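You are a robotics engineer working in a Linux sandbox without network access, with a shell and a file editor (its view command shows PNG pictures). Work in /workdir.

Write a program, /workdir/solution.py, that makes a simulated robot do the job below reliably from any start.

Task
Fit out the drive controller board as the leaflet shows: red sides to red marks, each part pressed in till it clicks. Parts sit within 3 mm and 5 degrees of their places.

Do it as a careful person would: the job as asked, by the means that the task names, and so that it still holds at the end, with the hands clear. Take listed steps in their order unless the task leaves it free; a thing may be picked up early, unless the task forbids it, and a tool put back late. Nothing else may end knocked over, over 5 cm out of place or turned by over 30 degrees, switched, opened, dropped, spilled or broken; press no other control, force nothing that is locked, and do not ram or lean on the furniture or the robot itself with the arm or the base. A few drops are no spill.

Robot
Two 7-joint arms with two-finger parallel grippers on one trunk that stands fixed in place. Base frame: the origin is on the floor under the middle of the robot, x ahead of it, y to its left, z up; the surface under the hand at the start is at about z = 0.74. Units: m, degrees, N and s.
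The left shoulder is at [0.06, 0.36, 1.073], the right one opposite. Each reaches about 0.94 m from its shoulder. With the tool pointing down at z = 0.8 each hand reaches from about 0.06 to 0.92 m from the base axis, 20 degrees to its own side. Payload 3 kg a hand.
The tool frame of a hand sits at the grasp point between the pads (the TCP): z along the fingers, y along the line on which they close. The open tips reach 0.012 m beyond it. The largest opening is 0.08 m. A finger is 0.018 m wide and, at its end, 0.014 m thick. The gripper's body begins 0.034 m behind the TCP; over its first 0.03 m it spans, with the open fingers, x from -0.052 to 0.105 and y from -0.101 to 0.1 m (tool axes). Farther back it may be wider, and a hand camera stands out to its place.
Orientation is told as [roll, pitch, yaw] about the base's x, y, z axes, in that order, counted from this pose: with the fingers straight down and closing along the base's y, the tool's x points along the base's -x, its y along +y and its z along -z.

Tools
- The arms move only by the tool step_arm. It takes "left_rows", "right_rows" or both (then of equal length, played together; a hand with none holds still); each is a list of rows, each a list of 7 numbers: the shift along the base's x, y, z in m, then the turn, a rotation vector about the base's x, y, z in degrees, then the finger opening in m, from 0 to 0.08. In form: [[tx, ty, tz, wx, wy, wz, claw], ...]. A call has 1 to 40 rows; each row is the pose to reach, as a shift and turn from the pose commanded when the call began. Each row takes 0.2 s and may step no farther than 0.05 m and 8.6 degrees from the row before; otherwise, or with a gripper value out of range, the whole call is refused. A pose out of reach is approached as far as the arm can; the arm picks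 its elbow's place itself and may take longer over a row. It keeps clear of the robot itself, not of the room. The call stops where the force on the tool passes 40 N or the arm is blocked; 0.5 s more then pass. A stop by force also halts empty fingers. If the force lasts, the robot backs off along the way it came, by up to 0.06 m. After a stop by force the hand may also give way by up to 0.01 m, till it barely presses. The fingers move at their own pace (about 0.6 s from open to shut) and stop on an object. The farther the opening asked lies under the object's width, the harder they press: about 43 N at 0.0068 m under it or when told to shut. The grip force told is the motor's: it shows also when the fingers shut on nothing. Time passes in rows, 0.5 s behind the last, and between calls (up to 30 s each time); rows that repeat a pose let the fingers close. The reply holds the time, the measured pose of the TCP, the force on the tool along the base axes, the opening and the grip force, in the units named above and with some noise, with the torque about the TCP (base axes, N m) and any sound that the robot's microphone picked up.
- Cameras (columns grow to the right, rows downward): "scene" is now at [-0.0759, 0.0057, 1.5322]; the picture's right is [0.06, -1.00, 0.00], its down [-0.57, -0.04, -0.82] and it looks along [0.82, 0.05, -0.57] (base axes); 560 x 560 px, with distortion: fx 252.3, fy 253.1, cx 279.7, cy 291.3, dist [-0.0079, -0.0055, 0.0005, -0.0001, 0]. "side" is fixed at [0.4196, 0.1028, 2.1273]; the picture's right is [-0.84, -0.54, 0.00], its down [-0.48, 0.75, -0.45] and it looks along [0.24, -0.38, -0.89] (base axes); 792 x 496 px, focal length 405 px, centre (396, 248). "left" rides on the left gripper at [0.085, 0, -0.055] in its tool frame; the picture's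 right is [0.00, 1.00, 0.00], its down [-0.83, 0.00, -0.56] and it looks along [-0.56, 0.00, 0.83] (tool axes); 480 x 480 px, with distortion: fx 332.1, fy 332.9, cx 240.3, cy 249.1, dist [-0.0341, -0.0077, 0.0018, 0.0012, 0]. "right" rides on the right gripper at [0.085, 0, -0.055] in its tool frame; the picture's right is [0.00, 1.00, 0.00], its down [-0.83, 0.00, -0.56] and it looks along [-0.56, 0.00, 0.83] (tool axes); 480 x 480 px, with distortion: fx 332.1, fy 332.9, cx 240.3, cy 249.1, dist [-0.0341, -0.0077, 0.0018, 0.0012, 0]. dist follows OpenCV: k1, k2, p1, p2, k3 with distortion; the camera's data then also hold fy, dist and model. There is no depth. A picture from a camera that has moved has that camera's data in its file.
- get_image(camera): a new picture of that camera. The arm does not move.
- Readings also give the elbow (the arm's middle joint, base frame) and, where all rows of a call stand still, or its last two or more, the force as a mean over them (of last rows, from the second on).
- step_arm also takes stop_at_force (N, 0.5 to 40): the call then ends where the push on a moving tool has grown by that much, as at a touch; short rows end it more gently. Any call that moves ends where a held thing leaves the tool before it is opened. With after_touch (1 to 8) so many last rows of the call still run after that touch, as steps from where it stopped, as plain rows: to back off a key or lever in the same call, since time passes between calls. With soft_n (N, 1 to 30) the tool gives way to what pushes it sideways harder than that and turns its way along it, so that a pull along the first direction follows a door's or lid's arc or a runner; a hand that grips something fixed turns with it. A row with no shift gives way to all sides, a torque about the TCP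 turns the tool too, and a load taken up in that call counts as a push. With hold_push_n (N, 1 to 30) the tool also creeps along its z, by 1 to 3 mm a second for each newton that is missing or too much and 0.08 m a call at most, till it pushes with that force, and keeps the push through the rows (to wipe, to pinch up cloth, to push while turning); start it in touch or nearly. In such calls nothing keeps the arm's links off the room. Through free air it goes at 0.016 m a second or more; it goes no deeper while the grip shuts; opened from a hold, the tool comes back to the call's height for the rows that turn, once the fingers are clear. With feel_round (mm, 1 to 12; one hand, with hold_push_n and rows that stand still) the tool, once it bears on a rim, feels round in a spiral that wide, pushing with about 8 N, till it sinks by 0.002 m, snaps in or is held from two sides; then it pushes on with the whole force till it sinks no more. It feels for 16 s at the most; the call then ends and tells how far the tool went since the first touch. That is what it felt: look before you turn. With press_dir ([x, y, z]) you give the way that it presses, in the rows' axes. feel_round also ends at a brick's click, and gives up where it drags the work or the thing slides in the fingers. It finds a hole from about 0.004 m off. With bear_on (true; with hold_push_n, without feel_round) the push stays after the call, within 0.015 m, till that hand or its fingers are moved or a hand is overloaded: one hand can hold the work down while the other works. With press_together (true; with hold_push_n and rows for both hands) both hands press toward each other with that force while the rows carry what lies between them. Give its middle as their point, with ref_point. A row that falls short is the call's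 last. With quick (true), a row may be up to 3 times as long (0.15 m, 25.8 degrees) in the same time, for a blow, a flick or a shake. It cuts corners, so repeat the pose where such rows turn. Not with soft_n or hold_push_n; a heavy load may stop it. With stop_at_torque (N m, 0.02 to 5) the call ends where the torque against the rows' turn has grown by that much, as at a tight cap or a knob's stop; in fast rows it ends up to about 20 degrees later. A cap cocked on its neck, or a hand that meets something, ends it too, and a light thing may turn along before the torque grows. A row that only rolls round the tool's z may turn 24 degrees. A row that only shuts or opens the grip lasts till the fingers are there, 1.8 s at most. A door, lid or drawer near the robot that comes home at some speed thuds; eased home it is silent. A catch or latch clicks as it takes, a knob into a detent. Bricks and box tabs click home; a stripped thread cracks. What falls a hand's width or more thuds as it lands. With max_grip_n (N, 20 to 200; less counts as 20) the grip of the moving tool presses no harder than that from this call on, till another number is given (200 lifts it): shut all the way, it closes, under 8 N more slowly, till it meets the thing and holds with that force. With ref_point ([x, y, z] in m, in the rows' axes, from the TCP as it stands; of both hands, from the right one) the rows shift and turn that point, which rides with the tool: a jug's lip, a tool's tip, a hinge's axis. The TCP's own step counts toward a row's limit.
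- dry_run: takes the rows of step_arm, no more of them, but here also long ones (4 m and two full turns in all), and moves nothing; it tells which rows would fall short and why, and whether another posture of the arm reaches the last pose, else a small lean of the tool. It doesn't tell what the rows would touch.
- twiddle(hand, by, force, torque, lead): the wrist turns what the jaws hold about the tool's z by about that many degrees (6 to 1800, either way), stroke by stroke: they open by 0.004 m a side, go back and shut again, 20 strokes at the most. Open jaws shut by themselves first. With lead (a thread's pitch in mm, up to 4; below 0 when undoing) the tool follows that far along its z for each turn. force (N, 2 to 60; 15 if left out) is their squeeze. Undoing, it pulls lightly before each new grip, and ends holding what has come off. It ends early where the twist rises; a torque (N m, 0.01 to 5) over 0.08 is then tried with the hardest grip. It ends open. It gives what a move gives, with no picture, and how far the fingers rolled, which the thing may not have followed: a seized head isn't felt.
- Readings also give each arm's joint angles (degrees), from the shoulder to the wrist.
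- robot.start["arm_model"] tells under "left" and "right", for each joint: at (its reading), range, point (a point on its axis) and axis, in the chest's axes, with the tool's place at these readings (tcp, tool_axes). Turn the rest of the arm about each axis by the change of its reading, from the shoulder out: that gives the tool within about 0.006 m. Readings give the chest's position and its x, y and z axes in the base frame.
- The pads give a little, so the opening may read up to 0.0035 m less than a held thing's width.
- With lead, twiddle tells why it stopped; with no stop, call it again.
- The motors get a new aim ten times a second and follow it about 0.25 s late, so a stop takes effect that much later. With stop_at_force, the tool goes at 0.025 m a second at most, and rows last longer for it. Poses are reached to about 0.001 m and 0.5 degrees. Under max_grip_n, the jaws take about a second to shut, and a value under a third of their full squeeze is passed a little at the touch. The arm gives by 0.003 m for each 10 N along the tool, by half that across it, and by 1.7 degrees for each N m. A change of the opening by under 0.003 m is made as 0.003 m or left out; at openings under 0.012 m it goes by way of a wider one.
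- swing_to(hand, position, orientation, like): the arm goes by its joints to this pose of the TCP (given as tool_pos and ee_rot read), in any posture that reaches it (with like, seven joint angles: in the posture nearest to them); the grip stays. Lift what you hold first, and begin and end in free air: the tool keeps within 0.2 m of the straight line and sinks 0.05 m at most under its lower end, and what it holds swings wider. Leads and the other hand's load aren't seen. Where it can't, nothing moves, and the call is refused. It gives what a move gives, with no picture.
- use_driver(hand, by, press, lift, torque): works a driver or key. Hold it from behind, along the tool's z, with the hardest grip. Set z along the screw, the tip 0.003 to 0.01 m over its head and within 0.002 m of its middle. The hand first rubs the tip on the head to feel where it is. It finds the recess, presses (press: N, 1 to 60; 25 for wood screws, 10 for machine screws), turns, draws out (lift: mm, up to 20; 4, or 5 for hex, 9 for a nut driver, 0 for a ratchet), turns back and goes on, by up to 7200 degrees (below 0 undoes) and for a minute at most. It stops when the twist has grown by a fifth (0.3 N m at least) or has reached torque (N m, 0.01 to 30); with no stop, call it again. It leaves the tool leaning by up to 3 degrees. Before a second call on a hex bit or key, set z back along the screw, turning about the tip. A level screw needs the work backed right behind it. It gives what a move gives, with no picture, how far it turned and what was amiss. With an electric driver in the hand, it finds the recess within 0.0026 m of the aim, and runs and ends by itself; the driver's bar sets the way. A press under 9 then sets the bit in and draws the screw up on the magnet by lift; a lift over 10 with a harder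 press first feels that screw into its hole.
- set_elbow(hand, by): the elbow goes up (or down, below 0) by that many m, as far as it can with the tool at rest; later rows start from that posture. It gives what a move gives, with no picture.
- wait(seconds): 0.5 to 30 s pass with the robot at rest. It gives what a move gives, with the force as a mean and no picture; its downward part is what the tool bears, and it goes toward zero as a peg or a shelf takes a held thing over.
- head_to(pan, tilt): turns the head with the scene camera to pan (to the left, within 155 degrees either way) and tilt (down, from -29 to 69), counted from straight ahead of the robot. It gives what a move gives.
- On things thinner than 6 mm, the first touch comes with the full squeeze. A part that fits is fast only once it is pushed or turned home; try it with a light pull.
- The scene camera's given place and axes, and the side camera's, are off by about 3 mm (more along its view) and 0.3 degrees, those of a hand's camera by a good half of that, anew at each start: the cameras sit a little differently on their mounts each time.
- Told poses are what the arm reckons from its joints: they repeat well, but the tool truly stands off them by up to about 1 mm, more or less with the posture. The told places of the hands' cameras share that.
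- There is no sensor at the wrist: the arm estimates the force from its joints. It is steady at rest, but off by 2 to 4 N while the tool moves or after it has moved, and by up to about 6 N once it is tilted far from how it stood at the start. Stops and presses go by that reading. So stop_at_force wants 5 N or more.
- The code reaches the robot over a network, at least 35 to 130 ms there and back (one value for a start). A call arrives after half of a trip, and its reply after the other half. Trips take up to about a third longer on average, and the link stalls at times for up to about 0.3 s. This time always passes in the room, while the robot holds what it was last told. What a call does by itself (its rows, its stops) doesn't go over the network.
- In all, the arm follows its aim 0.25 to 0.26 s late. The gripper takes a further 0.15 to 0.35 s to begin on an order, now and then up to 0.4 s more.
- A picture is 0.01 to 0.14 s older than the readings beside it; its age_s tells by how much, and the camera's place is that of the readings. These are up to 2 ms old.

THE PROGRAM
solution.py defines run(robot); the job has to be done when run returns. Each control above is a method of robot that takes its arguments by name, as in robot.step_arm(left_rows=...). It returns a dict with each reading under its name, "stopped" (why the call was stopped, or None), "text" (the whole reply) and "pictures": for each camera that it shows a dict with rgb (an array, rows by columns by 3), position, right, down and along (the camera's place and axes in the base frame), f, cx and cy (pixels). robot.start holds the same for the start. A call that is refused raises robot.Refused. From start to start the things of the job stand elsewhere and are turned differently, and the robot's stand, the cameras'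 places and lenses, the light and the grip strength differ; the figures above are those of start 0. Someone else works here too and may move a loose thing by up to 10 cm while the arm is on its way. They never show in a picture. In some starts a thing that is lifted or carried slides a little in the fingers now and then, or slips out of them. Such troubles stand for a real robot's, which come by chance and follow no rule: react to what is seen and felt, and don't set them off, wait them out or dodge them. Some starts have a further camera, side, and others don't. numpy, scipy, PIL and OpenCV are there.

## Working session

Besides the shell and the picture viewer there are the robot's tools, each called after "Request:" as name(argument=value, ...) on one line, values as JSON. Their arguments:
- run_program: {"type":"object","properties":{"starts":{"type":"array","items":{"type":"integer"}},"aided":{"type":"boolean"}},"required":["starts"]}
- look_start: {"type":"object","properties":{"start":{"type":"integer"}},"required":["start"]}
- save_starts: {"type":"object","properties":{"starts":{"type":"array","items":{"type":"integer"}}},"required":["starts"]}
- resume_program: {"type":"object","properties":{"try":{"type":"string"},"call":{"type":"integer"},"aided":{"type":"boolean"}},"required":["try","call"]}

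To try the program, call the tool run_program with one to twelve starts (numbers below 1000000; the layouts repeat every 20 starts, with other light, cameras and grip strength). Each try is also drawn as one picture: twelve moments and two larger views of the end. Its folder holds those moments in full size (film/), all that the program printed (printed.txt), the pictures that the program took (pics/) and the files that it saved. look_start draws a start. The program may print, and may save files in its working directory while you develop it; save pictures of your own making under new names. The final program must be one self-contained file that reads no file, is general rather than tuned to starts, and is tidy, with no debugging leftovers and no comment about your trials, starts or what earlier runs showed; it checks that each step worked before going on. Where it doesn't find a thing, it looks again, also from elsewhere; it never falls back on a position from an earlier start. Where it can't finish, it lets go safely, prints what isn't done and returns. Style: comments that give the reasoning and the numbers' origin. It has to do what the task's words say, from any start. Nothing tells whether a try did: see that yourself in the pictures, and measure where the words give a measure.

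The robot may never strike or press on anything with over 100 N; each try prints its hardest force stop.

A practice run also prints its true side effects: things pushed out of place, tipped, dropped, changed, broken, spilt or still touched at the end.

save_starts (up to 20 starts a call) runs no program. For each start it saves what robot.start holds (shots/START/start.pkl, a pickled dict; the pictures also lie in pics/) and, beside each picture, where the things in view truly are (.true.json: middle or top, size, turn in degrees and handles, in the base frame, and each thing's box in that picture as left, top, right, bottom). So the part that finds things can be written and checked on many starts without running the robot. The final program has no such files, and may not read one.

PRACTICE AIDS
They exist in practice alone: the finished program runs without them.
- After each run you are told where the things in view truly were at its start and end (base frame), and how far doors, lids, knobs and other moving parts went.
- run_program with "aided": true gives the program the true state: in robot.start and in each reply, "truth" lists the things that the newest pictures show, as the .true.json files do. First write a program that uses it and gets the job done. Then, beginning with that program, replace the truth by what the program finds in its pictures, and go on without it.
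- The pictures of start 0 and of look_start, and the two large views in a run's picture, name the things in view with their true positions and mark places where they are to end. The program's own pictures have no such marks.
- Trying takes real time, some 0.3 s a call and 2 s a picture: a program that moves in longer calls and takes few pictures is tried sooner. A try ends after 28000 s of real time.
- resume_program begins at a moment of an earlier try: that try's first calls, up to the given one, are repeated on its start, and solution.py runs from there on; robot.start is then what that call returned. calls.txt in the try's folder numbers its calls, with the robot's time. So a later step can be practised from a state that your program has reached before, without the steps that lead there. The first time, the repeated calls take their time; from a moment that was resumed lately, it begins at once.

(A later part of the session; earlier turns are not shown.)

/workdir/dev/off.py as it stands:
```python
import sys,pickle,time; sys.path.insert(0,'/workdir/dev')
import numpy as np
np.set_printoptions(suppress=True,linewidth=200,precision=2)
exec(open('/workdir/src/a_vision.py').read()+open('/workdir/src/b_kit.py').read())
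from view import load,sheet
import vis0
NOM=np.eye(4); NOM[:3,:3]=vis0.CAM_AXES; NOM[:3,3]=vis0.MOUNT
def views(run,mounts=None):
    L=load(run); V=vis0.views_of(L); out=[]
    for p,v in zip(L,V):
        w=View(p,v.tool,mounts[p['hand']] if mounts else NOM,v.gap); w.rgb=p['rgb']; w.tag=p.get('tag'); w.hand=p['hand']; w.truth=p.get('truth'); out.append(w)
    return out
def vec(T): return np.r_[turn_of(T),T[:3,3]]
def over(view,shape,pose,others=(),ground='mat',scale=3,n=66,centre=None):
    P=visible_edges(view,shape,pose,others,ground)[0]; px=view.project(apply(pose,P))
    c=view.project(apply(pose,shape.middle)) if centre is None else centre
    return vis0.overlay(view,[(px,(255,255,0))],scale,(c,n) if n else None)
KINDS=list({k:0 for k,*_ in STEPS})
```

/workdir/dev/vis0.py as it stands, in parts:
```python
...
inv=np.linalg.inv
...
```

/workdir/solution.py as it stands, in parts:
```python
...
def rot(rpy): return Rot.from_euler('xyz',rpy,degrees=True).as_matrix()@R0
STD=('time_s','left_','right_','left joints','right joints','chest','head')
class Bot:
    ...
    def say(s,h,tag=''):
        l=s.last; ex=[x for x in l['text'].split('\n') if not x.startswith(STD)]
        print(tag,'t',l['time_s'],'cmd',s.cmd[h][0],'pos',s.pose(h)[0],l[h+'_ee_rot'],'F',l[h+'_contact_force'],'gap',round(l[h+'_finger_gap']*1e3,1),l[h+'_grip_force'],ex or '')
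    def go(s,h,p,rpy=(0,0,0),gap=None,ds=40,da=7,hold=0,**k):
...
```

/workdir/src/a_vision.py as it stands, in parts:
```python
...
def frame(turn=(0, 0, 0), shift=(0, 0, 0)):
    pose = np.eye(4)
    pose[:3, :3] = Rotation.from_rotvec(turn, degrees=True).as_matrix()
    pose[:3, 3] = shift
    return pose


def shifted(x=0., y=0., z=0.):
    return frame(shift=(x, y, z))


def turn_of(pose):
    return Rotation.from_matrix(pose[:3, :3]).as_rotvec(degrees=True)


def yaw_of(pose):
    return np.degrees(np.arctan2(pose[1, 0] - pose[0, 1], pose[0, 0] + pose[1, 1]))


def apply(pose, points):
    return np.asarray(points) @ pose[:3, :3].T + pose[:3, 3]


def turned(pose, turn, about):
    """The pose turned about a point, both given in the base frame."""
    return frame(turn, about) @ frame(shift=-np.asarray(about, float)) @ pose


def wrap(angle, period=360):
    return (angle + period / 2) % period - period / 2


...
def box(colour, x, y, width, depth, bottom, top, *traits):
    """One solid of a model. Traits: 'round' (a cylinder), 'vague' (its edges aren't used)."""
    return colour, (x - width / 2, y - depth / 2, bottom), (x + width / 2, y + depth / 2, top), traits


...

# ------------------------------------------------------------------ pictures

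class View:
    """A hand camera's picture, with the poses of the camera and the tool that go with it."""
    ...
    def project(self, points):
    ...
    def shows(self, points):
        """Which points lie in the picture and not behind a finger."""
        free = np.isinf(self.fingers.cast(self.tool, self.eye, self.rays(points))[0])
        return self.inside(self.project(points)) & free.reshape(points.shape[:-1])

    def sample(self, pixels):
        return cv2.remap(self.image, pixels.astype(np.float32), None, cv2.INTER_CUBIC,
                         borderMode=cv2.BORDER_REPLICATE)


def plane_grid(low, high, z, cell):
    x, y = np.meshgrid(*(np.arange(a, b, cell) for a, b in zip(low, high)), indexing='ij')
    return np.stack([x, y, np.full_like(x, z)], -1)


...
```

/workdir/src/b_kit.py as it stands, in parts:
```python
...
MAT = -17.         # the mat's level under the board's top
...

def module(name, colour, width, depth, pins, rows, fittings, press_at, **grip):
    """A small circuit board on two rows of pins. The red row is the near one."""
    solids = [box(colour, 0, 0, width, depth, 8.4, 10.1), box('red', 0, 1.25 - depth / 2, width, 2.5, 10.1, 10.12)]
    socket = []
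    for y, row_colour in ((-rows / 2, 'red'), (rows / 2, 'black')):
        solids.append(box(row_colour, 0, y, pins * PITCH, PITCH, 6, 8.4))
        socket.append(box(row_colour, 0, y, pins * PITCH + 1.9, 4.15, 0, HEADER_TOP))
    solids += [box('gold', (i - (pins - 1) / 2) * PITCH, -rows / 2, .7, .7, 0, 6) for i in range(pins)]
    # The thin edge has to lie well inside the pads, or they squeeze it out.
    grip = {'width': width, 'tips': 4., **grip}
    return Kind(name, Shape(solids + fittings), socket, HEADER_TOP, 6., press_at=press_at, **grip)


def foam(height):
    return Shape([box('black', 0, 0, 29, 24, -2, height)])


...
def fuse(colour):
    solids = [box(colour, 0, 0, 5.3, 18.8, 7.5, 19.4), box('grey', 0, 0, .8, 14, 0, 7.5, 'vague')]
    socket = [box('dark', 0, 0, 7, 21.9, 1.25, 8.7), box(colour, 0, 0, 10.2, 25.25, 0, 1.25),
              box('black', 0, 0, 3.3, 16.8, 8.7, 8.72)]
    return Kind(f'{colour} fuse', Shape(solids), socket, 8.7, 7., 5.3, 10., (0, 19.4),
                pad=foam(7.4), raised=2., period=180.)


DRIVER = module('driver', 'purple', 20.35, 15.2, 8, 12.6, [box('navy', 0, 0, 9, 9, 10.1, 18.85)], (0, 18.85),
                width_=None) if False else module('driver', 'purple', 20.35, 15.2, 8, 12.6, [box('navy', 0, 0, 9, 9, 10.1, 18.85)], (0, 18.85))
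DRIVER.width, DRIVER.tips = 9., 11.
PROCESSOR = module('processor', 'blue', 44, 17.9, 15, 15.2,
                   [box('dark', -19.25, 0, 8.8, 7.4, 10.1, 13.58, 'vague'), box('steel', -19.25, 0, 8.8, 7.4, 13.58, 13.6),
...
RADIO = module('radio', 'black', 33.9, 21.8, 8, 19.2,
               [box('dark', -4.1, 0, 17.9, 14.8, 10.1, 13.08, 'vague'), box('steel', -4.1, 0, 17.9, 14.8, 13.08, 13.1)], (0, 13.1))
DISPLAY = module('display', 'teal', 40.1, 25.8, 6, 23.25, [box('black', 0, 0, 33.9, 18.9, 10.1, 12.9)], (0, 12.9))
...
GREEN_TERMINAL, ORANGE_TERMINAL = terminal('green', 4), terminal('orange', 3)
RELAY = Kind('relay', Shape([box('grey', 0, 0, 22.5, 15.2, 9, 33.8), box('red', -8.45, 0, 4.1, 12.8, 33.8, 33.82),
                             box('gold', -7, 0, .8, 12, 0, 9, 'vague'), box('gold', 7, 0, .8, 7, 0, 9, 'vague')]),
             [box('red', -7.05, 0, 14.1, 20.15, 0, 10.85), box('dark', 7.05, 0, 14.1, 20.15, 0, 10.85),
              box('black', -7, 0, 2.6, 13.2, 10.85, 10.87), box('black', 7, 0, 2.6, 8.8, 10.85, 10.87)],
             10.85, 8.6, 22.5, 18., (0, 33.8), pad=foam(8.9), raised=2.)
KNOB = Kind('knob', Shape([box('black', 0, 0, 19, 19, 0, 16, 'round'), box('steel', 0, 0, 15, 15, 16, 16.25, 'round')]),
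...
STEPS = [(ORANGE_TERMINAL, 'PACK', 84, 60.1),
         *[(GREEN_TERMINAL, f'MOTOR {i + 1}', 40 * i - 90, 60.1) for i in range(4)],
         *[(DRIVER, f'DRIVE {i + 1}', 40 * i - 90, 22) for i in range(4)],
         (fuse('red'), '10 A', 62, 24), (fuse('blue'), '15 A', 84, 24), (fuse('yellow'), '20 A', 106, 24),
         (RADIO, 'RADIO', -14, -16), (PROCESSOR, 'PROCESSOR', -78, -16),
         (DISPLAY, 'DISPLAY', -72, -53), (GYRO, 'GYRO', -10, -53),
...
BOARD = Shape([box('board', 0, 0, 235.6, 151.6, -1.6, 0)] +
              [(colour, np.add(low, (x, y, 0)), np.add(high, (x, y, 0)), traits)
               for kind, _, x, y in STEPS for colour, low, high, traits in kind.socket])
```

```bash
cd /workdir; python - <<'E'
import re
s=open('src/b_kit.py').read()
s=s.replace("""def module(name, colour, width, depth, pins, rows, fittings, press_at, **grip):""","""def module(name, colour, length, depth, pins, rows, fittings, press_at, **grip):""")
s=s.replace("""[box(colour, 0, 0, width, depth, 8.4, 10.1), box('red', 0, 1.25 - depth / 2, width, 2.5, 10.1, 10.12)]""","""[box(colour, 0, 0, length, depth, 8.4, 10.1), box('red', 0, 1.25 - depth / 2, length, 2.5, 10.1, 10.12)]""")
s=s.replace("{'width': width, 'tips': 4., **grip}","{'width': length, 'tips': 4., **grip}")
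i=s.index("DRIVER = module"); j=s.index("PROCESSOR =")
s=s[:i]+"""DRIVER = module('driver', 'purple', 20.35, 15.2, 8, 12.6, [box('navy', 0, 0, 9, 9, 10.1, 18.85)], (0, 18.85),
                width=9., tips=11.)
"""+s[j:]
s=s.replace("""solids = [box(colour, 0, 0, 5.3, 18.8, 7.5, 19.4), box('grey', 0, 0, .8, 14, 0, 7.5, 'vague')]""","""solids = [box(colour, 0, 0, 5.4, 19.1, 18.3, 19.5), box(colour, 0, 0, 4.2, 18.5, 7.3, 18.3),
              box('grey', 0, 0, .7, 14, 0, 7.3, 'vague')]""")
s=s.replace("pad=foam(7.4)","pad=foam(7.2)").replace("22.5, 15.2, 9, 33.8), box('red', -8.45, 0, 4.1, 12.8, 33.8, 33.82)","22.45, 15.1, 9.4, 34), box('red', -8.5, 0, 4.1, 12.9, 34, 34.02)").replace("(0, 33.8), pad=foam(8.9)","(0, 34), pad=foam(9.3)").replace("box('gold', -7, 0, .8, 12, 0, 9, 'vague'), box('gold', 7, 0, .8, 7, 0, 9, 'vague')","box('grey', -7, 0, .9, 11, 0, 9.4, 'vague'), box('grey', 7, 0, .9, 6.5, 0, 9.4, 'vague')")
s=s.replace("box('steel', -4.1, 0, 17.9, 14.8, 13.08, 13.1)]","box('steel', -4.1, 0, 17.9, 14.8, 13.08, 13.1),\n                *[box('gold', 9.3 + 1.5 * i, 0, .8, 15, 10.1, 10.12, 'vague') for i in range(4)]]")
open('src/b_kit.py','w').write(s)
E
cat > src/c_arm.py <<'E'


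# ------------------------------------------------------------------ the arms

TOOL_DOWN = np.diag([-1., 1, -1, 1])
TIP = 12.        # the fingertips lie this far beyond the TCP
WRIST = 207.     # and the wrist this far behind it (arm model)
REACH = 788.     # of the wrist from the shoulder, on the level; the arm is straight at about 806
SLANT = .17


def hand_pose(position, yaw=0.):
    return frame((0, 0, yaw), position) @ TOOL_DOWN


def raised(pose, by):
    return shifted(z=by) @ pose


def at_height(pose, z):
    return raised(pose, z - pose[2, 3])


class Arm:
    """One arm with its gripper and camera. It keeps track of the commanded pose, as rows count from it."""

    def __init__(self, robot, side):
        self.robot, self.side, self.reply = robot, side, robot.start
        self.aim, self.opening = self.tool, min(self.gap, 80)
        self.outward = 1 if side == 'left' else -1
        self.shoulder = np.array([60., 360. * self.outward])
        self.mount = None

    def read(self, name):
        return np.array(self.reply[f'{self.side}_{name}'], float)

    @property
    def tool(self):
        turn = Rotation.from_euler('xyz', self.read('ee_rot'), degrees=True).as_rotvec(degrees=True)
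        return frame(turn, self.read('tool_pos') * 1000) @ TOOL_DOWN

    @property
    def gap(self):
        return float(self.read('finger_gap')) * 1000

    @property
    def load(self):
        return float(self.read('contact_force')[2])

    def reaches(self, pose):
        return norm(apply(pose, (0, 0, -WRIST))[:2] - self.shoulder) <= REACH

    def look(self):
        picture = self.robot.get_image(camera=self.side)['pictures'][self.side]
        if self.mount is None:
            told = shifted(*np.array(picture['position']) * 1000)
            axes = np.array([picture['right'], picture['down'], picture['along']]).T
            told[:3, :3] = Rotation.from_matrix(axes).as_matrix()
            self.mount = inv(self.tool) @ told
        return View(picture, self.tool, self.mount, self.gap)

    def move(self, *goals, opening=None, step=40., rest=1, pressing=False, **options):
        """Goes through these poses and tells whether it got there."""
        if opening is not None:
            self.opening = float(np.clip(opening, 0, 80))
        # Turns are counted from the hanging hand, so that the wrist never goes the long way round.
        ends = [np.r_[turn_of(pose @ TOOL_DOWN), pose[:3, 3]] for pose in (self.aim, *goals)]
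        path = []
        for a, b in zip(ends, ends[1:]):
            count = int(np.ceil(max(norm(b[:3] - a[:3]) / 7, norm(b[3:] - a[3:]) / step, 1)))
            path += [frame(row[:3], row[3:]) @ TOOL_DOWN for row in np.linspace(a, b, count + 1)[1:]]
        path += path[-1:] * rest
        for first in range(0, len(path), 24):  # 24 rows of 7 degrees stay under half a turn
            poses = path[first:first + 24]
            rows = [[*(pose[:3, 3] - self.aim[:3, 3]) / 1000, *turn_of(pose @ inv(self.aim)), self.opening / 1000]
                    for pose in poses]
            self.reply = self.robot.step_arm(**{f'{self.side}_rows': np.array(rows).tolist()}, **options)
            self.aim = poses[-1]
            # A stop, or a pose out of reach, leaves the command where the hand is.
            if self.reply['stopped'] or not pressing and norm(self.tool[:3, 3] - self.aim[:3, 3]) > 2.5:
                self.aim = self.tool
                return False
        return True

    def grip(self, opening):
        """Moves only the fingers, and gives them time to get there."""
        self.move(self.aim, opening=opening, rest=3, pressing=True)

    def land(self, goal, point, within):
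        """Comes down to a pose so that a point of the tool frame is within so many mm of its place.

        Every approach ends about 0.3 mm off at random, and friction swallows small corrections.
        So the approach is repeated, less the mean error so far, till one of them ends well.
        """
        spot, bias = apply(goal, point), np.zeros(6)
        for count in range(1, 11):
            aim = shifted(*-bias[3:]) @ turned(goal, -bias[:3], spot)
            self.move(raised(aim, 8), aim, step=4)
            error = np.r_[turn_of(self.tool @ inv(goal)), apply(self.tool, point) - spot]
            if norm(error[3:5]) < within * (1 + count / 12) and norm(error[:3]) < .7:
                break
            bias += error / (count + .4)

    def push(self, line, by):
        """Lowers the command along the upright through the pose line; tells whether a click was heard.

        Held back by the work, the arm springs: 2 N for each mm that the command runs ahead. It also
        tries to straighten, which would shove the board, so the command slants toward the shoulder.
        """
        z = self.aim[2, 3] - by
        ahead = self.tool[2, 3] - z if self.load > 4 else 0
        inward = (self.shoulder - line[:2, 3]) / norm(self.shoulder - line[:2, 3])
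        self.move(shifted(*inward * SLANT * max(ahead, 0)) @ at_height(line, z), step=1.5, rest=2, pressing=True)
        return 'snap' in self.reply['text'] or 'click' in self.reply['text']

    def relax(self):
        """Takes the push off without lifting."""
        self.move(self.tool, step=4, pressing=True)
E
cat > src/d_job.py <<'E'


# ------------------------------------------------------------------ the job

BENCH = 745.     # the task gives the bench's height as about 0.74 m
CLEAR = 44.      # height over the board that clears all that stands on it or on the mat (relay: 36)
BARE_SPOT = (92, -52, 0)  # where the board has nothing but print


class Setback(Exception):
    """Something went otherwise than planned; the step starts again with a look."""


def seat_pose(board, step, above=0.):
    """Pose of a step's part with its foot so far over the socket's mouth."""
    kind, _, x, y = step
    return board @ shifted(x, y, kind.rim + above)


def grip_pose(kind, lean=0.):
    """The tool's pose in the part's frame. The hand may lean back toward its camera, for more reach."""
    lowest = 9 * np.sin(np.radians(lean))  # a leaning fingertip dips by half its width
    pads = TIP - 5                          # the middle of the pads' hold, beyond the TCP
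    return shifted(kind.grip_x, 0, kind.tips + 5 + lowest) @ frame((lean, 0, 0)) @ hand_pose((0, 0, pads), 90)


class Fitter:
    def __init__(self, robot):
        self.arms = [Arm(robot, side) for side in ('right', 'left')]
        self.active = None
        self.board = None
        self.done = []
        self.loose = []  # (kind, pose) of the parts as last seen

    # ---- moving about

    def level(self, height):
        return (BENCH + 20 if self.board is None else self.board[2, 3]) + height

    def use(self, arm):
        """Only one hand works over the mat at a time; the other waits at its own side."""
        if arm is not self.active:
            for other in self.arms:
                if other is not arm:
                    self.park(other)
            self.active = arm

    def park(self, arm):
        self.travel(arm, hand_pose((500, 360 * arm.outward, self.level(200))))

    def travel(self, arm, goal, hanging=TIP, **options):
        """Rises clear of everything, goes across and comes down; hanging is what is under the TCP."""
        z = max(self.level(CLEAR + hanging), min(arm.aim[2, 3], goal[2, 3]))
        way = [at_height(pose, z) for pose in (arm.aim, goal) if pose[2, 3] < z - 1]
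        return arm.move(*way, goal, **options)

    def look_at(self, arm, point, height, yaw=0.):
        """A picture with this point near its middle, taken with the TCP so far over the board."""
        self.use(arm)
        back = .75 * (height + 55) - 85
        goal = frame((0, 0, yaw), (*point[:2], self.level(height))) @ hand_pose((-back, 0, 0))
        out = goal[:2, 3] - arm.shoulder
        goal[:2, 3] = arm.shoulder + out * min(1, REACH / norm(out))
        self.travel(arm, goal, opening=80)
        return arm.look()

    # ---- the board and the cameras

    def fitted(self):
        return [(step[0].shape, seat_pose(self.board, step, -step[0].depth)) for step in self.done]

    def find_board(self, arm=None):
        for x, y, height in ((680, -40, 230), (680, -240, 230), (680, 200, 230), (480, 0, 260)):
            looker = arm or self.arms[y > 0]
            view = self.look_at(looker, (x, y), height)
            z = self.level(0)
            score, pose = match(view, BOARD, [frame((0, 0, yaw), (x, y, z)) for yaw in range(0, 360, 8)], 190, 3.5)
            score, pose = match(view, BOARD, [pose @ frame((0, 0, yaw)) for yaw in range(-6, 7, 2)], 12, 2)
            others = [(step[0].shape, seat_pose(pose, step, -step[0].depth)) for step in self.done]
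            pose, support = fit(BOARD, [view], pose, (1, 1, 5, 10, 10, 10), reach=6, others=others)
            if support > .6:
                self.board = pose
                return
        raise Setback('the board is not to be seen')

    def feel_board(self, arm):
        """Touches the bare board with shut fingers and returns the point touched."""
        spot = apply(self.board, BARE_SPOT)
        self.travel(arm, hand_pose(spot + (0, 0, TIP + 12)), opening=0)
        arm.move(hand_pose(spot + (0, 0, TIP - 10)), step=4, stop_at_force=6)
        if not arm.reply['stopped']:
            raise Setback('the board was not felt')
        arm.push(arm.aim, 2)
        touched = apply(arm.tool, (0, 0, TIP))
        arm.move(raised(arm.tool, 30))
        return touched

    def calibrate(self, arm):
        """Finds where the camera really sits on the hand, as its told place is some mm off.

        The board has to come out the same from all sides, and at the height where it is felt.
        """
        views, poses = [], []
        for yaw in (0, -80, 80):
            view = self.look_at(arm, self.board[:3, 3], 115, yaw)
            pose = match(view, BOARD, [self.board], 14, 1.5)[1]
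            pose, support = fit(BOARD, [view], pose, (1, 1, 5, 10, 10, 10), reach=8)
            if support < .6 or norm(pose[:2, 3] - self.board[:2, 3]) > 14:
                raise Setback('the board has moved')
            views.append(view)
            poses.append(pose)
        touched = self.feel_board(arm)
        marks = np.array([(x, y, 0.) for x in (-60, 60) for y in (-50, 50)])

        def misfit(x):
            change, board = frame(x[:3], x[3:6]), poses[0] @ frame(x[6:9], x[9:])
            seen = [apply(view.camera @ change @ inv(view.camera) @ pose, marks) for view, pose in zip(views, poses)]
            return np.r_[(np.array(seen) - apply(board, marks)).ravel() / .4,
                         apply(inv(board), touched)[2] / .1, x[:6] / (.3, .3, .3, 3, 3, 4)]

        solution = least_squares(misfit, np.zeros(12))
        if np.abs(solution.fun).max() > 3:
            raise Setback('the pictures of the board disagree')
        arm.mount = arm.mount @ frame(solution.x[:3], solution.x[3:6])
        self.board = poses[0] @ frame(solution.x[6:9], solution.x[9:])

    # ---- finding the parts

    def wanted(self):
        return list(dict.fromkeys(step[0] for step in STEPS if step not in self.done))

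    def spots(self, view):
        """Places off the board where something small stands out from its surroundings."""
        cell = 1.5
        points = plane_grid(view.eye[:2] - (20, 220), view.eye[:2] + (340, 220), self.level(MAT + 12), cell)
        seen = cv2.GaussianBlur(view.sample(view.project(points)), (0, 0), 1)
        around = cv2.medianBlur(np.clip(seen / 1.5 + 128, 0, 255).astype(np.uint8), 37)
        strange = cv2.GaussianBlur(norm(seen - (around - 128.) * 1.5, axis=2), (0, 0), 3)
        strange[~view.shows(points) | (np.abs(apply(inv(self.board), points))[..., :2] < (125, 83)).all(-1)] = 0
        found = []
        while strange.max() > 12 and len(found) < 30:
            found.append(points[np.unravel_index(strange.argmax(), strange.shape)])
            strange[norm(points - found[-1], axis=2) < 22] = 0
        return found

    def recognise(self, view, spot):
        """The wanted part that looks most like what stands at this spot: (correlation, kind, pose)."""
        results = []
        for kind in self.wanted():
            place = (*spot[:2], self.level(MAT + kind.raised))
            poses = [frame((0, 0, yaw), place) for yaw in np.arange(0, kind.period, 20)]
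            score, pose = match(view, kind.shape, poses, 22, 1.4, pad=kind.pad)
            if score > .55:
                poses = [pose @ frame((0, 0, yaw)) for yaw in (-10, -5, 0, 5, 10)]
                results.append((*match(view, kind.shape, poses, 4, 1, pad=kind.pad), kind))
        return max(results, key=lambda result: result[0], default=(0, None, None))

    def survey(self, arm, point):
        view = self.look_at(arm, point, 130)
        self.loose = [(kind, pose) for kind, pose in self.loose if not view.shows(pose[None, :3, 3])[0]]
        results = [self.recognise(view, spot) for spot in self.spots(view)]
        for score, pose, kind in sorted(results, key=lambda result: -result[0]):
            if score > .72 and all(norm(pose[:2, 3] - other[:2, 3]) > 15 for _, other in self.loose):
                self.loose.append((kind, pose))

    def sightings(self, kind):
        """Yields places where such a part was seen, looking about further as they run out."""
        stations = [(side * 215, ahead) for ahead in (50, -60) for side in (1, -1)]
        for station in [None, *stations]:
            if station:
                point = apply(self.board, (*station, 0))
                self.survey(self.arms[int(point[1] > self.board[1, 3])], point)
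            while any(entry[0] is kind for entry in self.loose):
                index = max((i for i, entry in enumerate(self.loose) if entry[0] is kind),
                            key=lambda i: self.loose[i][1][1, 3])
                yield self.loose.pop(index)[1]

    # ---- picking up

    def plan_grip(self, step, pose):
        """The arm, and the grip with the least lean, that reach both the part and its socket."""
        kind = step[0]
        for lean in range(0, 21, 4):
            for arm in sorted(self.arms, key=lambda arm: norm(arm.shoulder - pose[:2, 3])):
                grip = grip_pose(kind, lean)
                if arm.reaches(pose @ grip) and arm.reaches(seat_pose(self.board, step) @ grip):
                    return arm, grip
        raise Setback('it is out of reach')

    def pick(self, step):
        """Picks up a part for this step; returns the arm and the part's pose in its tool frame."""
        kind = step[0]
        for pose in self.sightings(kind):
            off = yaw_of(pose) - yaw_of(self.board)
            pose = pose @ frame((0, 0, wrap(off, kind.period) - off))
            arm, grip = self.plan_grip(step, pose)
            self.use(arm)
            self.travel(arm, raised(pose @ grip, 55), opening=max(kind.width + 24, 50))
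            above = arm.look()
            turns = (0,) if kind.period < 10 else range(-8, 9, 4)
            score, pose = match(above, kind.shape, [pose @ frame((0, 0, yaw)) for yaw in turns], 14, .7, pad=kind.pad)
            pads = [(kind.pad, pose)] if kind.pad else []
            sigma = (2 if kind.pad else .2, .2, 5 if kind.period > 10 else .01, 3, 3, .4)
            prior = pose
            pose, support = fit(kind.shape, [above], prior, sigma, others=pads)
            if score > .65 and support > .45:
                break
        else:
            raise Setback('it is not to be seen')
        goal = frame((0, 0, yaw_of(pose)), pose[:3, 3]) @ grip
        arm.move(raised(goal, 26), opening=kind.width + 8, rest=2)
        if not arm.move(goal, step=5, stop_at_force=10):
            raise Setback('the fingers met something')
        beside = arm.look()
        pose, support = fit(kind.shape, [above, beside], prior, sigma, start=pose, reach=3, others=pads)
        arm.grip(0)
        if not kind.width - 3 < arm.gap < kind.width + 2.5:
            arm.grip(kind.width + 8)
            raise Setback('the grip missed')
        # The pads square the part and draw it to their middle; only its lean and place along them remain.
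        tool = inv(pose) @ arm.tool
        square = frame((turn_of(tool @ inv(grip_pose(kind)))[0], 0, 0), (kind.grip_x, *tool[1:3, 3]))
        arm.move(raised(arm.aim, 14), step=7, rest=0)
        return arm, inv(square @ hand_pose((0, 0, 0), 90))

    # ---- setting in

    def check_hold(self, arm, kind):
        if arm.gap < kind.width - 3:
            raise Setback('it slipped out')

    def measure(self, arm, step, held):
        """Measures the board and the held part in one picture; returns the part's pose in the tool frame."""
        kind = step[0]
        view = arm.look()
        others = [*self.fitted(), (kind.shape, view.tool @ held)]
        start = match(view, BOARD, [self.board], 6, 1.2)[1]
        board, support = fit(BOARD, [view], self.board, (.15, .15, 1, 3, 3, .6), start, 5, others)
        if support < .5:
            raise Setback('the board has moved')
        self.board = board
        held, support = fit(kind.shape, [view], held, (1, .5, .5, .5, .5, .25), others=[(BOARD, board)],
                            ground='board', in_hand=True)
        return held

    def insert(self, arm, step, held):
        """Starts the part in its socket and pushes as far as the grip allows; tells whether it clicked."""
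        kind = step[0]
        hanging = -(seat_pose(self.board, step) - seat_pose(self.board, step) @ inv(held))[2, 3]
        self.travel(arm, seat_pose(self.board, step, CLEAR - kind.rim) @ inv(held), hanging, rest=0)
        self.check_hold(arm, kind)
        for nudge in ((0, 0), (0, 0), (0, .7), (0, -.7), (.7, 0), (-.7, 0)):
            arm.move(seat_pose(self.board, step, 5) @ inv(held), step=5, stop_at_force=8)
            self.check_hold(arm, kind)
            held = self.measure(arm, step, held)
            arm.land(seat_pose(self.board, step, 1.5) @ shifted(*nudge) @ inv(held), held[:3, 3], .25)
            line, idle = arm.aim, arm.load

            def depth():
                return -(inv(seat_pose(self.board, step)) @ arm.tool @ held)[2, 3]

            clicked = arm.push(line, 4.5)
            first = depth()
            clicked |= arm.push(line, 3.5)
            if clicked or depth() > 2.5 or depth() - first > .55:
                break
            arm.relax()
        else:
            raise Setback('it does not go in')
        while not clicked and arm.load - idle < 28 and depth() < min(kind.room - .8, kind.depth + 1.5):
            clicked = arm.push(line, 2.5)
        arm.relax()
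        arm.grip(kind.width + 3.5)
        arm.move(raised(arm.aim, kind.shape.bounds[1, 2] - kind.tips + 8), step=8, rest=0)
        return clicked, grip_lean(held)

    def press(self, arm, step, lean):
        """Presses a started part home with the shut fingertips; tells whether it clicked."""
        kind = step[0]
        x, top = kind.press_at
        home = seat_pose(self.board, step, -kind.depth) @ shifted(x, 0, top) @ frame((lean, 0, 0)) @ hand_pose((0, 0, TIP), 90)
        arm.move(raised(home, kind.depth + 8), step=8)
        arm.grip(0)
        arm.land(raised(home, kind.depth + 1), (0, 0, TIP), .6)
        line, idle, clicked = arm.aim, arm.load, False
        while not clicked and arm.load - idle < 34 and not arm.reply['stopped'] and arm.tool[2, 3] > home[2, 3] - 3:
            clicked = arm.push(line, 2.5)
        arm.move(raised(home, 20), step=8, rest=0)
        return clicked

    def inspect(self, arm, step):
        """How the part stands against its seat: its pose in the frame of that seat, or None."""
        kind = step[0]
        view = self.look_at(arm, seat_pose(self.board, step)[:3, 3], 70)
        seat = seat_pose(self.board, step, -kind.depth)
        self.board = fit(BOARD, [view], self.board, (.15, .15, 1, 3, 3, .6), reach=5,
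                         others=[*self.fitted(), (kind.shape, seat)])[0]
        seat = seat_pose(self.board, step, -kind.depth)
        pose, support = fit(kind.shape, [view], seat, (1, 2, 2, 1, 1, .1), reach=5, others=[(BOARD, self.board)], ground='board')
        return inv(seat) @ pose if support > .4 else None

    def do(self, step):
        arm, held = self.pick(step)
        clicked, lean = self.insert(arm, step, held)
        if not clicked:
            clicked = self.press(arm, step, lean)
        self.inspect(arm, step)
        if not clicked:
            print('NO CLICK')
        self.done.append(step)


def grip_lean(held):
    return turn_of(inv(held) @ inv(hand_pose((0, 0, 0), 90)))[0]


def run(robot):
    fitter = Fitter(robot)
    fitter.find_board()
    for arm in fitter.arms[::-1]:
        fitter.calibrate(arm)
    for step in STEPS:
        try:
            fitter.do(step)
        except Setback as setback:
            print(step[1], 'SETBACK', setback)
            arm = fitter.active
            arm.move(raised(arm.aim, 40))
            if arm.gap < 45 and arm.opening == 0:
                fitter.travel(arm, hand_pose((590, 250 * arm.outward, fitter.level(30))))
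                arm.grip(80)
    for arm in fitter.arms:
        fitter.park(arm)
E
cat > src/z_dev.py <<'E'


# ================= DEV TAIL =================
import pickle as _pk, time as _time, sys as _sys, traceback as _tb
np.set_printoptions(suppress=True,linewidth=250,precision=2)
_V=[]; _F=[]; _out=open('trace.txt','w'); _ctx={'step':'','calls':0}
def _t(*a): print(*a,file=_out); _out.flush()
def _vec(T): return np.r_[turn_of(T),T[:3,3]]
_NAMES={id(s[0].shape):s[0].name for s in STEPS}; _NAMES[id(BOARD)]='BOARD'
def _caller(n=2):
    f=_sys._getframe(n); o=[]
    while f and len(o)<2:
        if not f.f_code.co_name.startswith(('_','<')): o.append(f.f_code.co_name)
        f=f.f_back
    return '<'.join(o)
class _R:
    def __init__(s,r): s._r=r; s.start=r.start; s.Refused=r.Refused
    def __getattr__(s,n):
        f=getattr(s._r,n)
        def g(**k):
            _ctx['calls']+=1; r=f(**k); _ctx['last']=r; return r
        return g
_look=Arm.look
def _look2(s):
    v=_look(s); r=_ctx['last']; p=r['pictures'][s.side]; v.n=len(_V)
    _V.append(dict(pic={k:(cv2.imencode('.png',x)[1] if k=='rgb' else x) for k,x in p.items()},tool=v.tool,mount=s.mount,gap=s.gap,hand=s.side,step=_ctx['step'],tag=_caller(),truth=r.get('truth'),call=_ctx['calls']))
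    _t('  #%d look %d'%(_ctx['calls'],v.n),_caller()); return v
Arm.look=_look2
_move=Arm.move
def _move2(s,*g,**k):
    ok=_move(s,*g,**k); r=s.reply
    ex=[x for x in r['text'].split('\n') if not x.startswith(('time_s','left_','right_','left joints','right joints','chest','head '))]
    _t('  #%d t%.0f %s %s pos'%(_ctx['calls'],r['time_s'],s.side[0],_caller()),s.tool[:3,3],'d',s.tool[:3,3]-g[-1][:3,3],r[s.side+'_ee_rot'],'F',r[s.side+'_contact_force'],'gap %.1f'%s.gap,'' if ok else 'NOT THERE',ex or '')
    if ex and 'snap' not in ex[0] and 'feel_board' not in _caller(): print('   ',_ctx['step'],'#%d'%_ctx['calls'],_caller(),' '.join(ex)[:150])
    return ok
Arm.move=_move2
_fit=fit
def fit(shape,views,prior,sigma,*a,**k):
    pose,su=_fit(shape,views,prior,sigma,*a,**k); n=_NAMES.get(id(shape),'?')
    _F.append(dict(name=n,views=[v.n for v in views],prior=prior,pose=pose,support=su,in_hand=k.get('in_hand',False),tag=_caller(),step=_ctx['step']))
    _t('  FIT',n,_caller(),[v.n for v in views],'d',_vec(inv(prior)@pose),'sup %.2f'%su,'at',pose[:3,3]); return pose,su
_match=match
def match(view,shape,*a,**k):
    r=_match(view,shape,*a,**k)
    if 'recognise' not in _caller(): _t('  MATCH',_NAMES.get(id(shape),'?'),_caller(),'%.2f'%r[0],_vec(r[1]))
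    return r
_survey=Fitter.survey
def _survey2(s,*a,**k):
    t=_time.time(); _survey(s,*a,**k); _t('  SURVEY %.0fs'%(_time.time()-t),[(e[0].name,e[1][:3,3].round().tolist(),round(yaw_of(e[1]))) for e in s.loose])
Fitter.survey=_survey2
_do=Fitter.do
_STATES={}
def _do2(s,step):
    _ctx['step']=step[1]; _t('=====',step[1],'#%d'%_ctx['calls'])
    _STATES[_ctx['calls']]=dict(board=s.board,done=[STEPS.index(x) for x in s.done],mounts=[a.mount for a in s.arms],aims=[a.aim for a in s.arms])
    return _do(s,step)
Fitter.do=_do2
_run=run
def run(robot):
    t=_time.time()
    try: _run(_R(robot))
    except Exception: _tb.print_exc(file=_sys.stdout)
    _pk.dump(dict(views=_V,fits=_F,states=_STATES),open('log.pkl','wb')); print('real %.0f s'%(_time.time()-t))
E
cat > mk.sh <<'E'
#!/bin/sh
# mk.sh [final]
cd /workdir; cat src/a_vision.py src/b_kit.py src/c_arm.py src/d_job.py > solution.py
[ "$1" = final ] || cat src/z_dev.py >> solution.py
python -m py_compile solution.py
E
chmod +x mk.sh; ./mk.sh; python - <<'E'
exec(open('/workdir/dev/off.py').read()); exec(open('/workdir/src/c_arm.py').read()+open('/workdir/src/d_job.py').read())
B=frame((0,0,-90),(692,-55,768))
for lean in (0,12): T=B@grip_pose(GREEN_TERMINAL,lean); print(T.round(2), grip_lean(inv(grip_pose(GREEN_TERMINAL,lean))))
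M=pickle.load(open('/workdir/dev/mounts006.pkl','rb'))
class R: start=pickle.load(open('/workdir/shots/0/start.pkl','rb'))
f=Fitter(R); f.board=B
for s in (0,15):
  V=views('006_start%d'%s,M[s])
  for v in [v for v in V if v.tag=='survey'][1:3]:
    t=time.time(); S=f.spots(v); r=[f.recognise(v,p) for p in S]
    print(len(S),round(time.time()-t,1),[(k.name[:6],round(sc,2),*p[:2,3].round().astype(int).tolist()) for sc,p,k in r if k])
E
```

```text
[[ -1.   0.   0. 692.]
 [  0.   1.   0. -55.]
 [  0.   0.  -1. 791.]
 [  0.   0.   0.   1.]] 0.0
[[ -0.98  -0.     0.21 690.54]
 [  0.     1.     0.   -55.  ]
 [ -0.21   0.    -0.98 792.72]
 [  0.     0.     0.     1.  ]] 12.000000000000002
30 24.3 [('orange', 0.92, 828, -341), ('knob', 0.87, 688, -301), ('orange', 0.93, 827, -340), ('yellow', 0.95, 825, -291), ('red fu', 0.9, 825, -215), ('relay', 0.96, 757, -295), ('orange', 0.92, 828, -341), ('gyro', 0.9, 688, -235), ('blue f', 0.86, 825, -253), ('orange', 0.92, 827, -340), ('relay', 0.94, 758, -235), ('orange', 0.92, 827, -341), ('relay', 0.96, 758, -295), ('yellow', 0.96, 825, -292), ('red fu', 0.9, 825, -215), ('relay', 0.95, 758, -235)]
30 23.6 [('green ', 0.9, 826, 103), ('green ', 0.9, 826, 228), ('green ', 0.9, 826, 187), ('green ', 0.9, 826, 145), ('proces', 0.93, 702, 204), ('green ', 0.9, 826, 229), ('radio', 0.85, 702, 124), ('driver', 0.87, 762, 103), ('displa', 0.91, 642, 165), ('driver', 0.86, 762, 145), ('proces', 0.93, 702, 204), ('driver', 0.89, 762, 229), ('driver', 0.87, 762, 187), ('knob', 0.6, 614, 66), ('displa', 0.91, 642, 165), ('knob', 0.6, 613, 66), ('driver', 0.6, 823, 360), ('green ', 0.9, 826, 104), ('gyro', 0.57, 842, 98), ('radio', 0.84, 702, 125), ('green ', 0.9, 826, 230)]
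30 24.5 [('orange', 0.92, 827, -341), ('knob', 0.88, 688, -300), ('orange', 0.93, 827, -341), ('yellow', 0.96, 825, -291), ('red fu', 0.88, 826, -215), ('relay', 0.96, 758, -295), ('orange', 0.93, 827, -341), ('gyro', 0.94, 687, -235), ('blue f', 0.85, 824, -254), ('orange', 0.83, 827, -340), ('orange', 0.91, 827, -340), ('relay', 0.96, 758, -235), ('relay', 0.96, 757, -296), ('yellow', 0.94, 825, -291), ('red fu', 0.89, 826, -215), ('relay', 0.95, 757, -235), ('yellow', 0.95, 825, -291), ('orange', 0.92, 827, -340)]
30 25.9 [('green ', 0.91, 826, 102), ('green ', 0.92, 827, 229), ('green ', 0.92, 827, 187), ('green ', 0.92, 826, 145), ('proces', 0.91, 703, 204), ('driver', 0.86, 762, 103), ('green ', 0.91, 827, 229), ('displa', 0.92, 643, 165), ('driver', 0.85, 762, 145), ('radio', 0.84, 702, 125), ('driver', 0.85, 762, 188), ('proces', 0.92, 703, 205), ('driver', 0.87, 763, 229), ('displa', 0.91, 643, 165), ('driver', 0.59, 825, 362), ('knob', 0.58, 613, 66), ('red fu', 0.76, 629, 12), ('green ', 0.91, 827, 103), ('green ', 0.91, 828, 230)]
```

Request:
run_program(starts=[16], aided=true)

```text
start 16: the program ran to its end; ended at 930 s after 607 calls; force stops 0; side effects: none; picture: runs/007_start16/film.png
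truly, at the start (base frame, m): drive controller board middle [0.692, -0.055, 0.769], turned -90.0 degrees; purple driver module middle [0.762, 0.23, 0.761], turned -90.0 degrees; green terminal block middle [0.826, 0.23, 0.762], turned -90.0 degrees; purple driver module middle [0.762, 0.188, 0.761], turned -90.0 degrees; green terminal block middle [0.826, 0.188, 0.762], turned -90.0 degrees; purple driver module middle [0.762, 0.146, 0.761], turned -90.0 degrees; green terminal block middle [0.826, 0.146, 0.762], turned -90.0 degrees; purple driver module middle [0.762, 0.104, 0.761], turned -90.0 degrees; green terminal block middle [0.826, 0.104, 0.762], turned -90.0 degrees; orange terminal block middle [0.826, -0.34, 0.762], turned -90.0 degrees; red fuse middle [0.824, -0.215, 0.763], turned -90.0 degrees; blue fuse middle [0.824, -0.253, 0.763], turned -90.0 degrees; yellow fuse middle [0.824, -0.291, 0.763], turned -90.0 degrees; blue processor module middle [0.702, 0.205, 0.758], turned -90.0 degrees; black radio module middle [0.702, 0.125, 0.758], turned -90.0 degrees; grey relay middle [0.757, -0.235, 0.77], turned -90.0 degrees
truly, at the end (base frame, m): drive controller board middle [0.691, -0.055, 0.769], turned -90.0 degrees; purple driver module middle [0.713, 0.035, 0.779], turned -90.0 degrees; green terminal block middle [0.753, 0.035, 0.779], turned -90.0 degrees; purple driver module middle [0.713, -0.005, 0.78], turned -90.0 degrees; green terminal block middle [0.753, -0.005, 0.779], turned -90.0 degrees; purple driver module middle [0.713, -0.045, 0.779], turned -90.0 degrees; green terminal block middle [0.753, -0.045, 0.779], turned -90.0 degrees; purple driver module middle [0.713, -0.085, 0.779], turned -90.0 degrees; green terminal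 block middle [0.753, -0.085, 0.779], turned -90.0 degrees; orange terminal block middle [0.753, -0.139, 0.779], turned -90.0 degrees; red fuse middle [0.716, -0.117, 0.78], turned -90.0 degrees; blue fuse middle [0.716, -0.139, 0.78], turned -90.0 degrees; yellow fuse middle [0.715, -0.161, 0.78], turned -90.0 degrees; blue processor module middle [0.675, 0.023, 0.777], turned -90.0 degrees; black radio module middle [0.675, -0.041, 0.777], turned -90.0 degrees; grey relay middle [0.676, -0.099, 0.787], turned -90.0 degrees
real 1509 s
```

```bash
cd /workdir; python - <<'E'
import re
cur=None
for l in open('runs/007_start16/trace.txt'):
    l=l.rstrip()
    if l.startswith('====='): print('\n'+l,end=' '); z0=None
    m=re.match(r'\s+#(\d+) t\d+ \w (\S+) pos \[(.*?)\] d \[(.*?)\] \[(.*?)\] F \[(.*?)\] gap (\S+)(.*)',l)
    if m:
        p=[float(x) for x in m[3].split()]; F=[float(x) for x in m[6].split(',')]
        if m[2].startswith('land'): print('L',end=''); z0=p
        if m[2]=='grip<pick': print('gap',m[7],end=' ')
        if m[2].startswith('push') and z0: print(' %s%.1f:%.0f%s'%('P' if 'press' in m[2] else '',z0[2]-p[2],F[2],'*(%.0f,%.0f)'%(F[0],F[1]) if 'snap' in m[8] else ''),end='')
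E
echo; grep -E "=====|FIT" runs/007_start16/trace.txt | grep -v BOARD | sed 's/ at .*//' | cut -c1-120 | head -120
```

```text
===== PACK #25
  FIT orange terminal block pick<do [8] d [ 0.48 -0.   -0.14 -0.13 -0.1   0.02] sup 0.91
  FIT orange terminal block pick<do [8, 9] d [ 0.39  0.    0.1  -0.08 -0.18  0.15] sup 0.69
  FIT orange terminal block measure<insert [10] d [-0.15 -0.01 -0.   -0.06  0.1   0.04] sup 0.39
  FIT orange terminal block inspect<do [11] d [-0.54  0.02  0.05  0.06  1.5   0.01] sup 0.77
===== MOTOR 1 #50
  FIT green terminal block pick<do [14] d [ 0.65  0.   -0.03 -0.1   0.12  0.03] sup 0.86
  FIT green terminal block pick<do [14, 15] d [ 0.4   0.   -0.23 -0.16 -0.1   0.38] sup 0.74
  FIT green terminal block measure<insert [16] d [-0.1  -0.02  0.01 -0.03  0.09  0.05] sup 0.50
  FIT green terminal block inspect<do [17] d [-0.47  0.14 -0.21  0.02  1.59  0.01] sup 0.86
===== MOTOR 2 #80
  FIT green terminal block pick<do [18] d [ 0.66  0.   -0.02  0.1   0.15  0.03] sup 0.85
  FIT green terminal block pick<do [18, 19] d [ 0.98 -0.    0.05  0.2   0.23  0.1 ] sup 0.78
  FIT green terminal block measure<insert [20] d [ 0.13 -0.02  0.01 -0.05  0.04  0.02] sup 0.59
  FIT green terminal block measure<insert [21] d [ 0.14 -0.02  0.01 -0.04  0.05  0.02] sup 0.57
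  FIT green terminal block measure<insert [22] d [ 0.16 -0.01  0.   -0.03  0.04  0.02] sup 0.59
  FIT green terminal block inspect<do [23] d [-0.53  0.12 -0.1  -0.    1.6   0.01] sup 0.78
===== MOTOR 3 #123
  FIT green terminal block pick<do [24] d [ 0.7   0.   -0.09 -0.13  0.03  0.04] sup 0.83
  FIT green terminal block pick<do [24, 25] d [ 0.68  0.   -0.13 -0.08 -0.16  0.32] sup 0.71
  FIT green terminal block measure<insert [26] d [-0.15 -0.01 -0.   -0.05  0.19  0.1 ] sup 0.51
  FIT green terminal block inspect<do [27] d [-0.48  0.06 -0.    0.07  1.61  0.01] sup 0.80
===== MOTOR 4 #150
  FIT green terminal block pick<do [28] d [ 0.81 -0.   -0.15  0.27  0.29  0.04] sup 0.84
  FIT green terminal block pick<do [28, 29] d [ 0.34  0.   -0.11  0.27 -0.05  0.29] sup 0.60
  FIT green terminal block measure<insert [30] d [-0.1  -0.02  0.   -0.06  0.15  0.11] sup 0.44
  FIT green terminal block inspect<do [31] d [-0.47  0.12 -0.06 -0.    1.61  0.02] sup 0.83
===== DRIVE 1 #178
  FIT driver pick<do [32] d [-0.   -0.    3.44 -0.41  0.1   0.02] sup 0.93
  FIT driver pick<do [32, 33] d [-0.   -0.01  3.63 -0.42  0.08  0.1 ] sup 0.88
  FIT driver measure<insert [34] d [-0.02 -0.01 -0.   -0.11 -0.04  0.01] sup 0.93
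  FIT driver measure<insert [35] d [ 0.02 -0.01  0.01 -0.03  0.    0.01] sup 0.95
  FIT driver inspect<do [36] d [ 0.01 -0.15 -0.04  0.18 -0.09  0.  ] sup 0.91
===== DRIVE 2 #211
  FIT driver pick<do [37] d [-0.01 -0.   -0.16  0.35  0.16  0.02] sup 0.89
  FIT driver pick<do [37, 38] d [-0.01 -0.   -0.23  0.29  0.07  0.34] sup 0.87
  FIT driver measure<insert [39] d [-0.15 -0.02  0.   -0.08  0.09  0.03] sup 0.96
  FIT driver measure<insert [40] d [-0.   -0.01  0.01 -0.03 -0.    0.01] sup 0.95
  FIT driver inspect<do [41] d [-0.1  -0.15  0.09  0.19  0.45  0.01] sup 0.89
===== DRIVE 3 #240
  FIT driver pick<do [42] d [-0.    0.   -0.17  0.01 -0.15  0.02] sup 0.90
  FIT driver pick<do [42, 43] d [-0.   -0.   -0.07 -0.   -0.2   0.18] sup 0.88
  FIT driver measure<insert [44] d [-0.03 -0.02  0.   -0.06  0.01  0.02] sup 0.91
  FIT driver inspect<do [45] d [-0.02 -0.22  0.02  0.12 -0.03  0.  ] sup 1.00
===== DRIVE 4 #265
  FIT driver pick<do [46] d [-0.    0.    0.07  0.1   0.24  0.01] sup 0.94
  FIT driver pick<do [46, 47] d [-0.01 -0.    0.33  0.22  0.15  0.26] sup 0.70
  FIT driver measure<insert [48] d [-0.24 -0.01 -0.01 -0.11  0.21  0.08] sup 0.96
  FIT driver inspect<do [49] d [ 0.06 -0.19  0.09  0.18 -0.06  0.  ] sup 0.92
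===== 10 A #290
  FIT red fuse pick<do [50] d [ 0.03  0.   -0.07  0.04 -0.17  0.01] sup 1.00
  FIT red fuse pick<do [50, 51] d [ 0.02  0.   -0.18  0.02 -0.16  0.03] sup 0.88
  FIT red fuse measure<insert [52] d [-0.06 -0.   -0.   -0.    0.05  0.01] sup 0.25
  FIT red fuse measure<insert [53] d [-0.07  0.   -0.   -0.    0.05  0.02] sup 0.15
  FIT red fuse measure<insert [54] d [-0.05 -0.    0.   -0.    0.04  0.01] sup 0.15
  FIT red fuse measure<insert [55] d [-0.04 -0.    0.   -0.    0.03  0.01] sup 0.15
  FIT red fuse inspect<do [56] d [-0.01 -0.02 -0.33 -0.05  0.13  0.  ] sup 1.00
===== 15 A #337
  FIT blue fuse pick<do [57] d [-0.08 -0.    0.07  0.07  0.55  0.02] sup 1.00
  FIT blue fuse pick<do [57, 58] d [-0.12 -0.    0.06  0.06  0.45 -0.01] sup 0.85
  FIT blue fuse measure<insert [59] d [ 0.03 -0.    0.    0.   -0.01 -0.  ] sup 0.35
  FIT blue fuse inspect<do [60] d [-0.03 -0.06 -0.06 -0.03  0.22  0.  ] sup 1.00
===== 20 A #361
  FIT yellow fuse pick<do [61] d [ 0.03 -0.   -0.08 -0.37 -0.39  0.01] sup 1.00
  FIT yellow fuse pick<do [61, 62] d [ 0.01  0.    0.   -0.32 -0.47  0.01] sup 0.88
  FIT yellow fuse measure<insert [63] d [ 0.05  0.   -0.   -0.   -0.04 -0.01] sup 0.15
  FIT yellow fuse measure<insert [64] d [ 0.03 -0.    0.    0.   -0.03 -0.01] sup 0.15
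  FIT yellow fuse measure<insert [65] d [ 0.02 -0.    0.    0.   -0.01 -0.  ] sup 0.15
  FIT yellow fuse measure<insert [66] d [ 0.01 -0.01 -0.01 -0.04 -0.01 -0.  ] sup 0.25
  FIT yellow fuse inspect<do [67] d [ 0.04 -0.04 -0.04 -0.03 -0.16 -0.  ] sup 1.00
===== RADIO #418
  FIT radio pick<do [68] d [ 0.01  0.   -0.08  0.1  -0.03  0.04] sup 0.94
  FIT radio pick<do [68, 69] d [ 0.    0.01 -0.15  0.04 -0.1   0.18] sup 0.88
  FIT radio measure<insert [70] d [ 0.03 -0.27  0.19 -0.07  0.25  0.12] sup 0.93
  FIT radio inspect<do [71] d [ 0.13 -0.44  0.46  0.15  0.16  0.  ] sup 0.90
===== PROCESSOR #442
  FIT processor pick<do [72] d [-0.02  0.   -0.21 -0.47  0.36  0.01] sup 0.90
  FIT processor pick<do [72, 73] d [-0.02 -0.   -0.18 -0.41  0.39 -0.1 ] sup 0.85
  FIT processor measure<insert [74] d [-0.37  0.02  0.08  0.59 -0.18  0.06] sup 0.93
  FIT processor inspect<do [75] d [-0.15  0.23 -0.1   0.07  0.06  0.  ] sup 0.89
===== DISPLAY #463
  FIT display pick<do [76] d [ 0.   -0.   -0.12 -0.25  0.17 -0.02] sup 0.92
  FIT display pick<do [76, 77] d [-0.03 -0.    0.03 -0.18  0.07  0.25] sup 0.84
  FIT display measure<insert [78] d [ 0.09  0.   -0.02 -0.13  0.03  0.  ] sup 0.88
  FIT display inspect<do [79] d [ 0.08 -0.23  0.09  0.23  0.19  0.  ] sup 0.96
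===== GYRO #486
  FIT gyro pick<do [80] d [-0.01 -0.    0.01  0.07  0.04 -0.01] sup 0.82
  FIT gyro pick<do [80, 81] d [-0.01  0.   -0.03  0.14  0.07 -0.1 ] sup 0.89
  FIT gyro measure<insert [82] d [-0.03 -0.04  0.01 -0.13 -0.02  0.03] sup 0.95
  FIT gyro inspect<do [83] d [-0.3   1.52 -1.07  0.11  0.97  0.01] sup 0.90
===== RELAY 1 #520
  FIT relay pick<do [84] d [ 0.21 -0.   -0.18 -0.27  0.44  0.04] sup 0.95
  FIT relay pick<do [84, 85] d [ 0.28 -0.   -0.16 -0.37  0.47  0.21] sup 0.76
  FIT relay measure<insert [86] d [-0.15 -0.04 -0.   -0.06  0.13  0.04] sup 0.49
  FIT relay measure<insert [87] d [-0.01 -0.02 -0.01 -0.03  0.06  0.02] sup 0.48
  FIT relay inspect<do [88] d [ 0.05  0.22  0.04  0.03 -0.15  0.  ] sup 0.79
===== RELAY 2 #552
  FIT relay pick<do [89] d [ 0.14  0.   -0.29 -0.15 -0.15  0.05] sup 0.95
  FIT relay pick<do [89, 90] d [-0.15  0.   -0.26 -0.16 -0.48  0.05] sup 0.77
  FIT relay measure<insert [91] d [-0.04 -0.07  0.02 -0.06  0.09  0.03] sup 0.53
  FIT relay inspect<do [92] d [ 0.17 -0.15  0.14  0.06 -0.26  0.  ] sup 0.86
===== SPEED #578
  FIT knob pick<do [93] d [-0.   -0.   -0.   -0.21  0.23  0.  ] sup 0.87
  FIT knob pick<do [93, 94] d [-0.    0.   -0.   -0.3   0.23  0.1 ] sup 0.86
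  FIT knob measure<insert [95] d [-0.04 -0.03 -0.   -0.14  0.17  0.08] sup 0.70
  FIT knob inspect<do [96] d [-0.06 -0.09 -0.   -0.01  0.39  0.  ] sup 0.69Traceback (most recent call last):
  File "<stdin>", line 11, in <module>
NameError: name 'z0' is not defined
```

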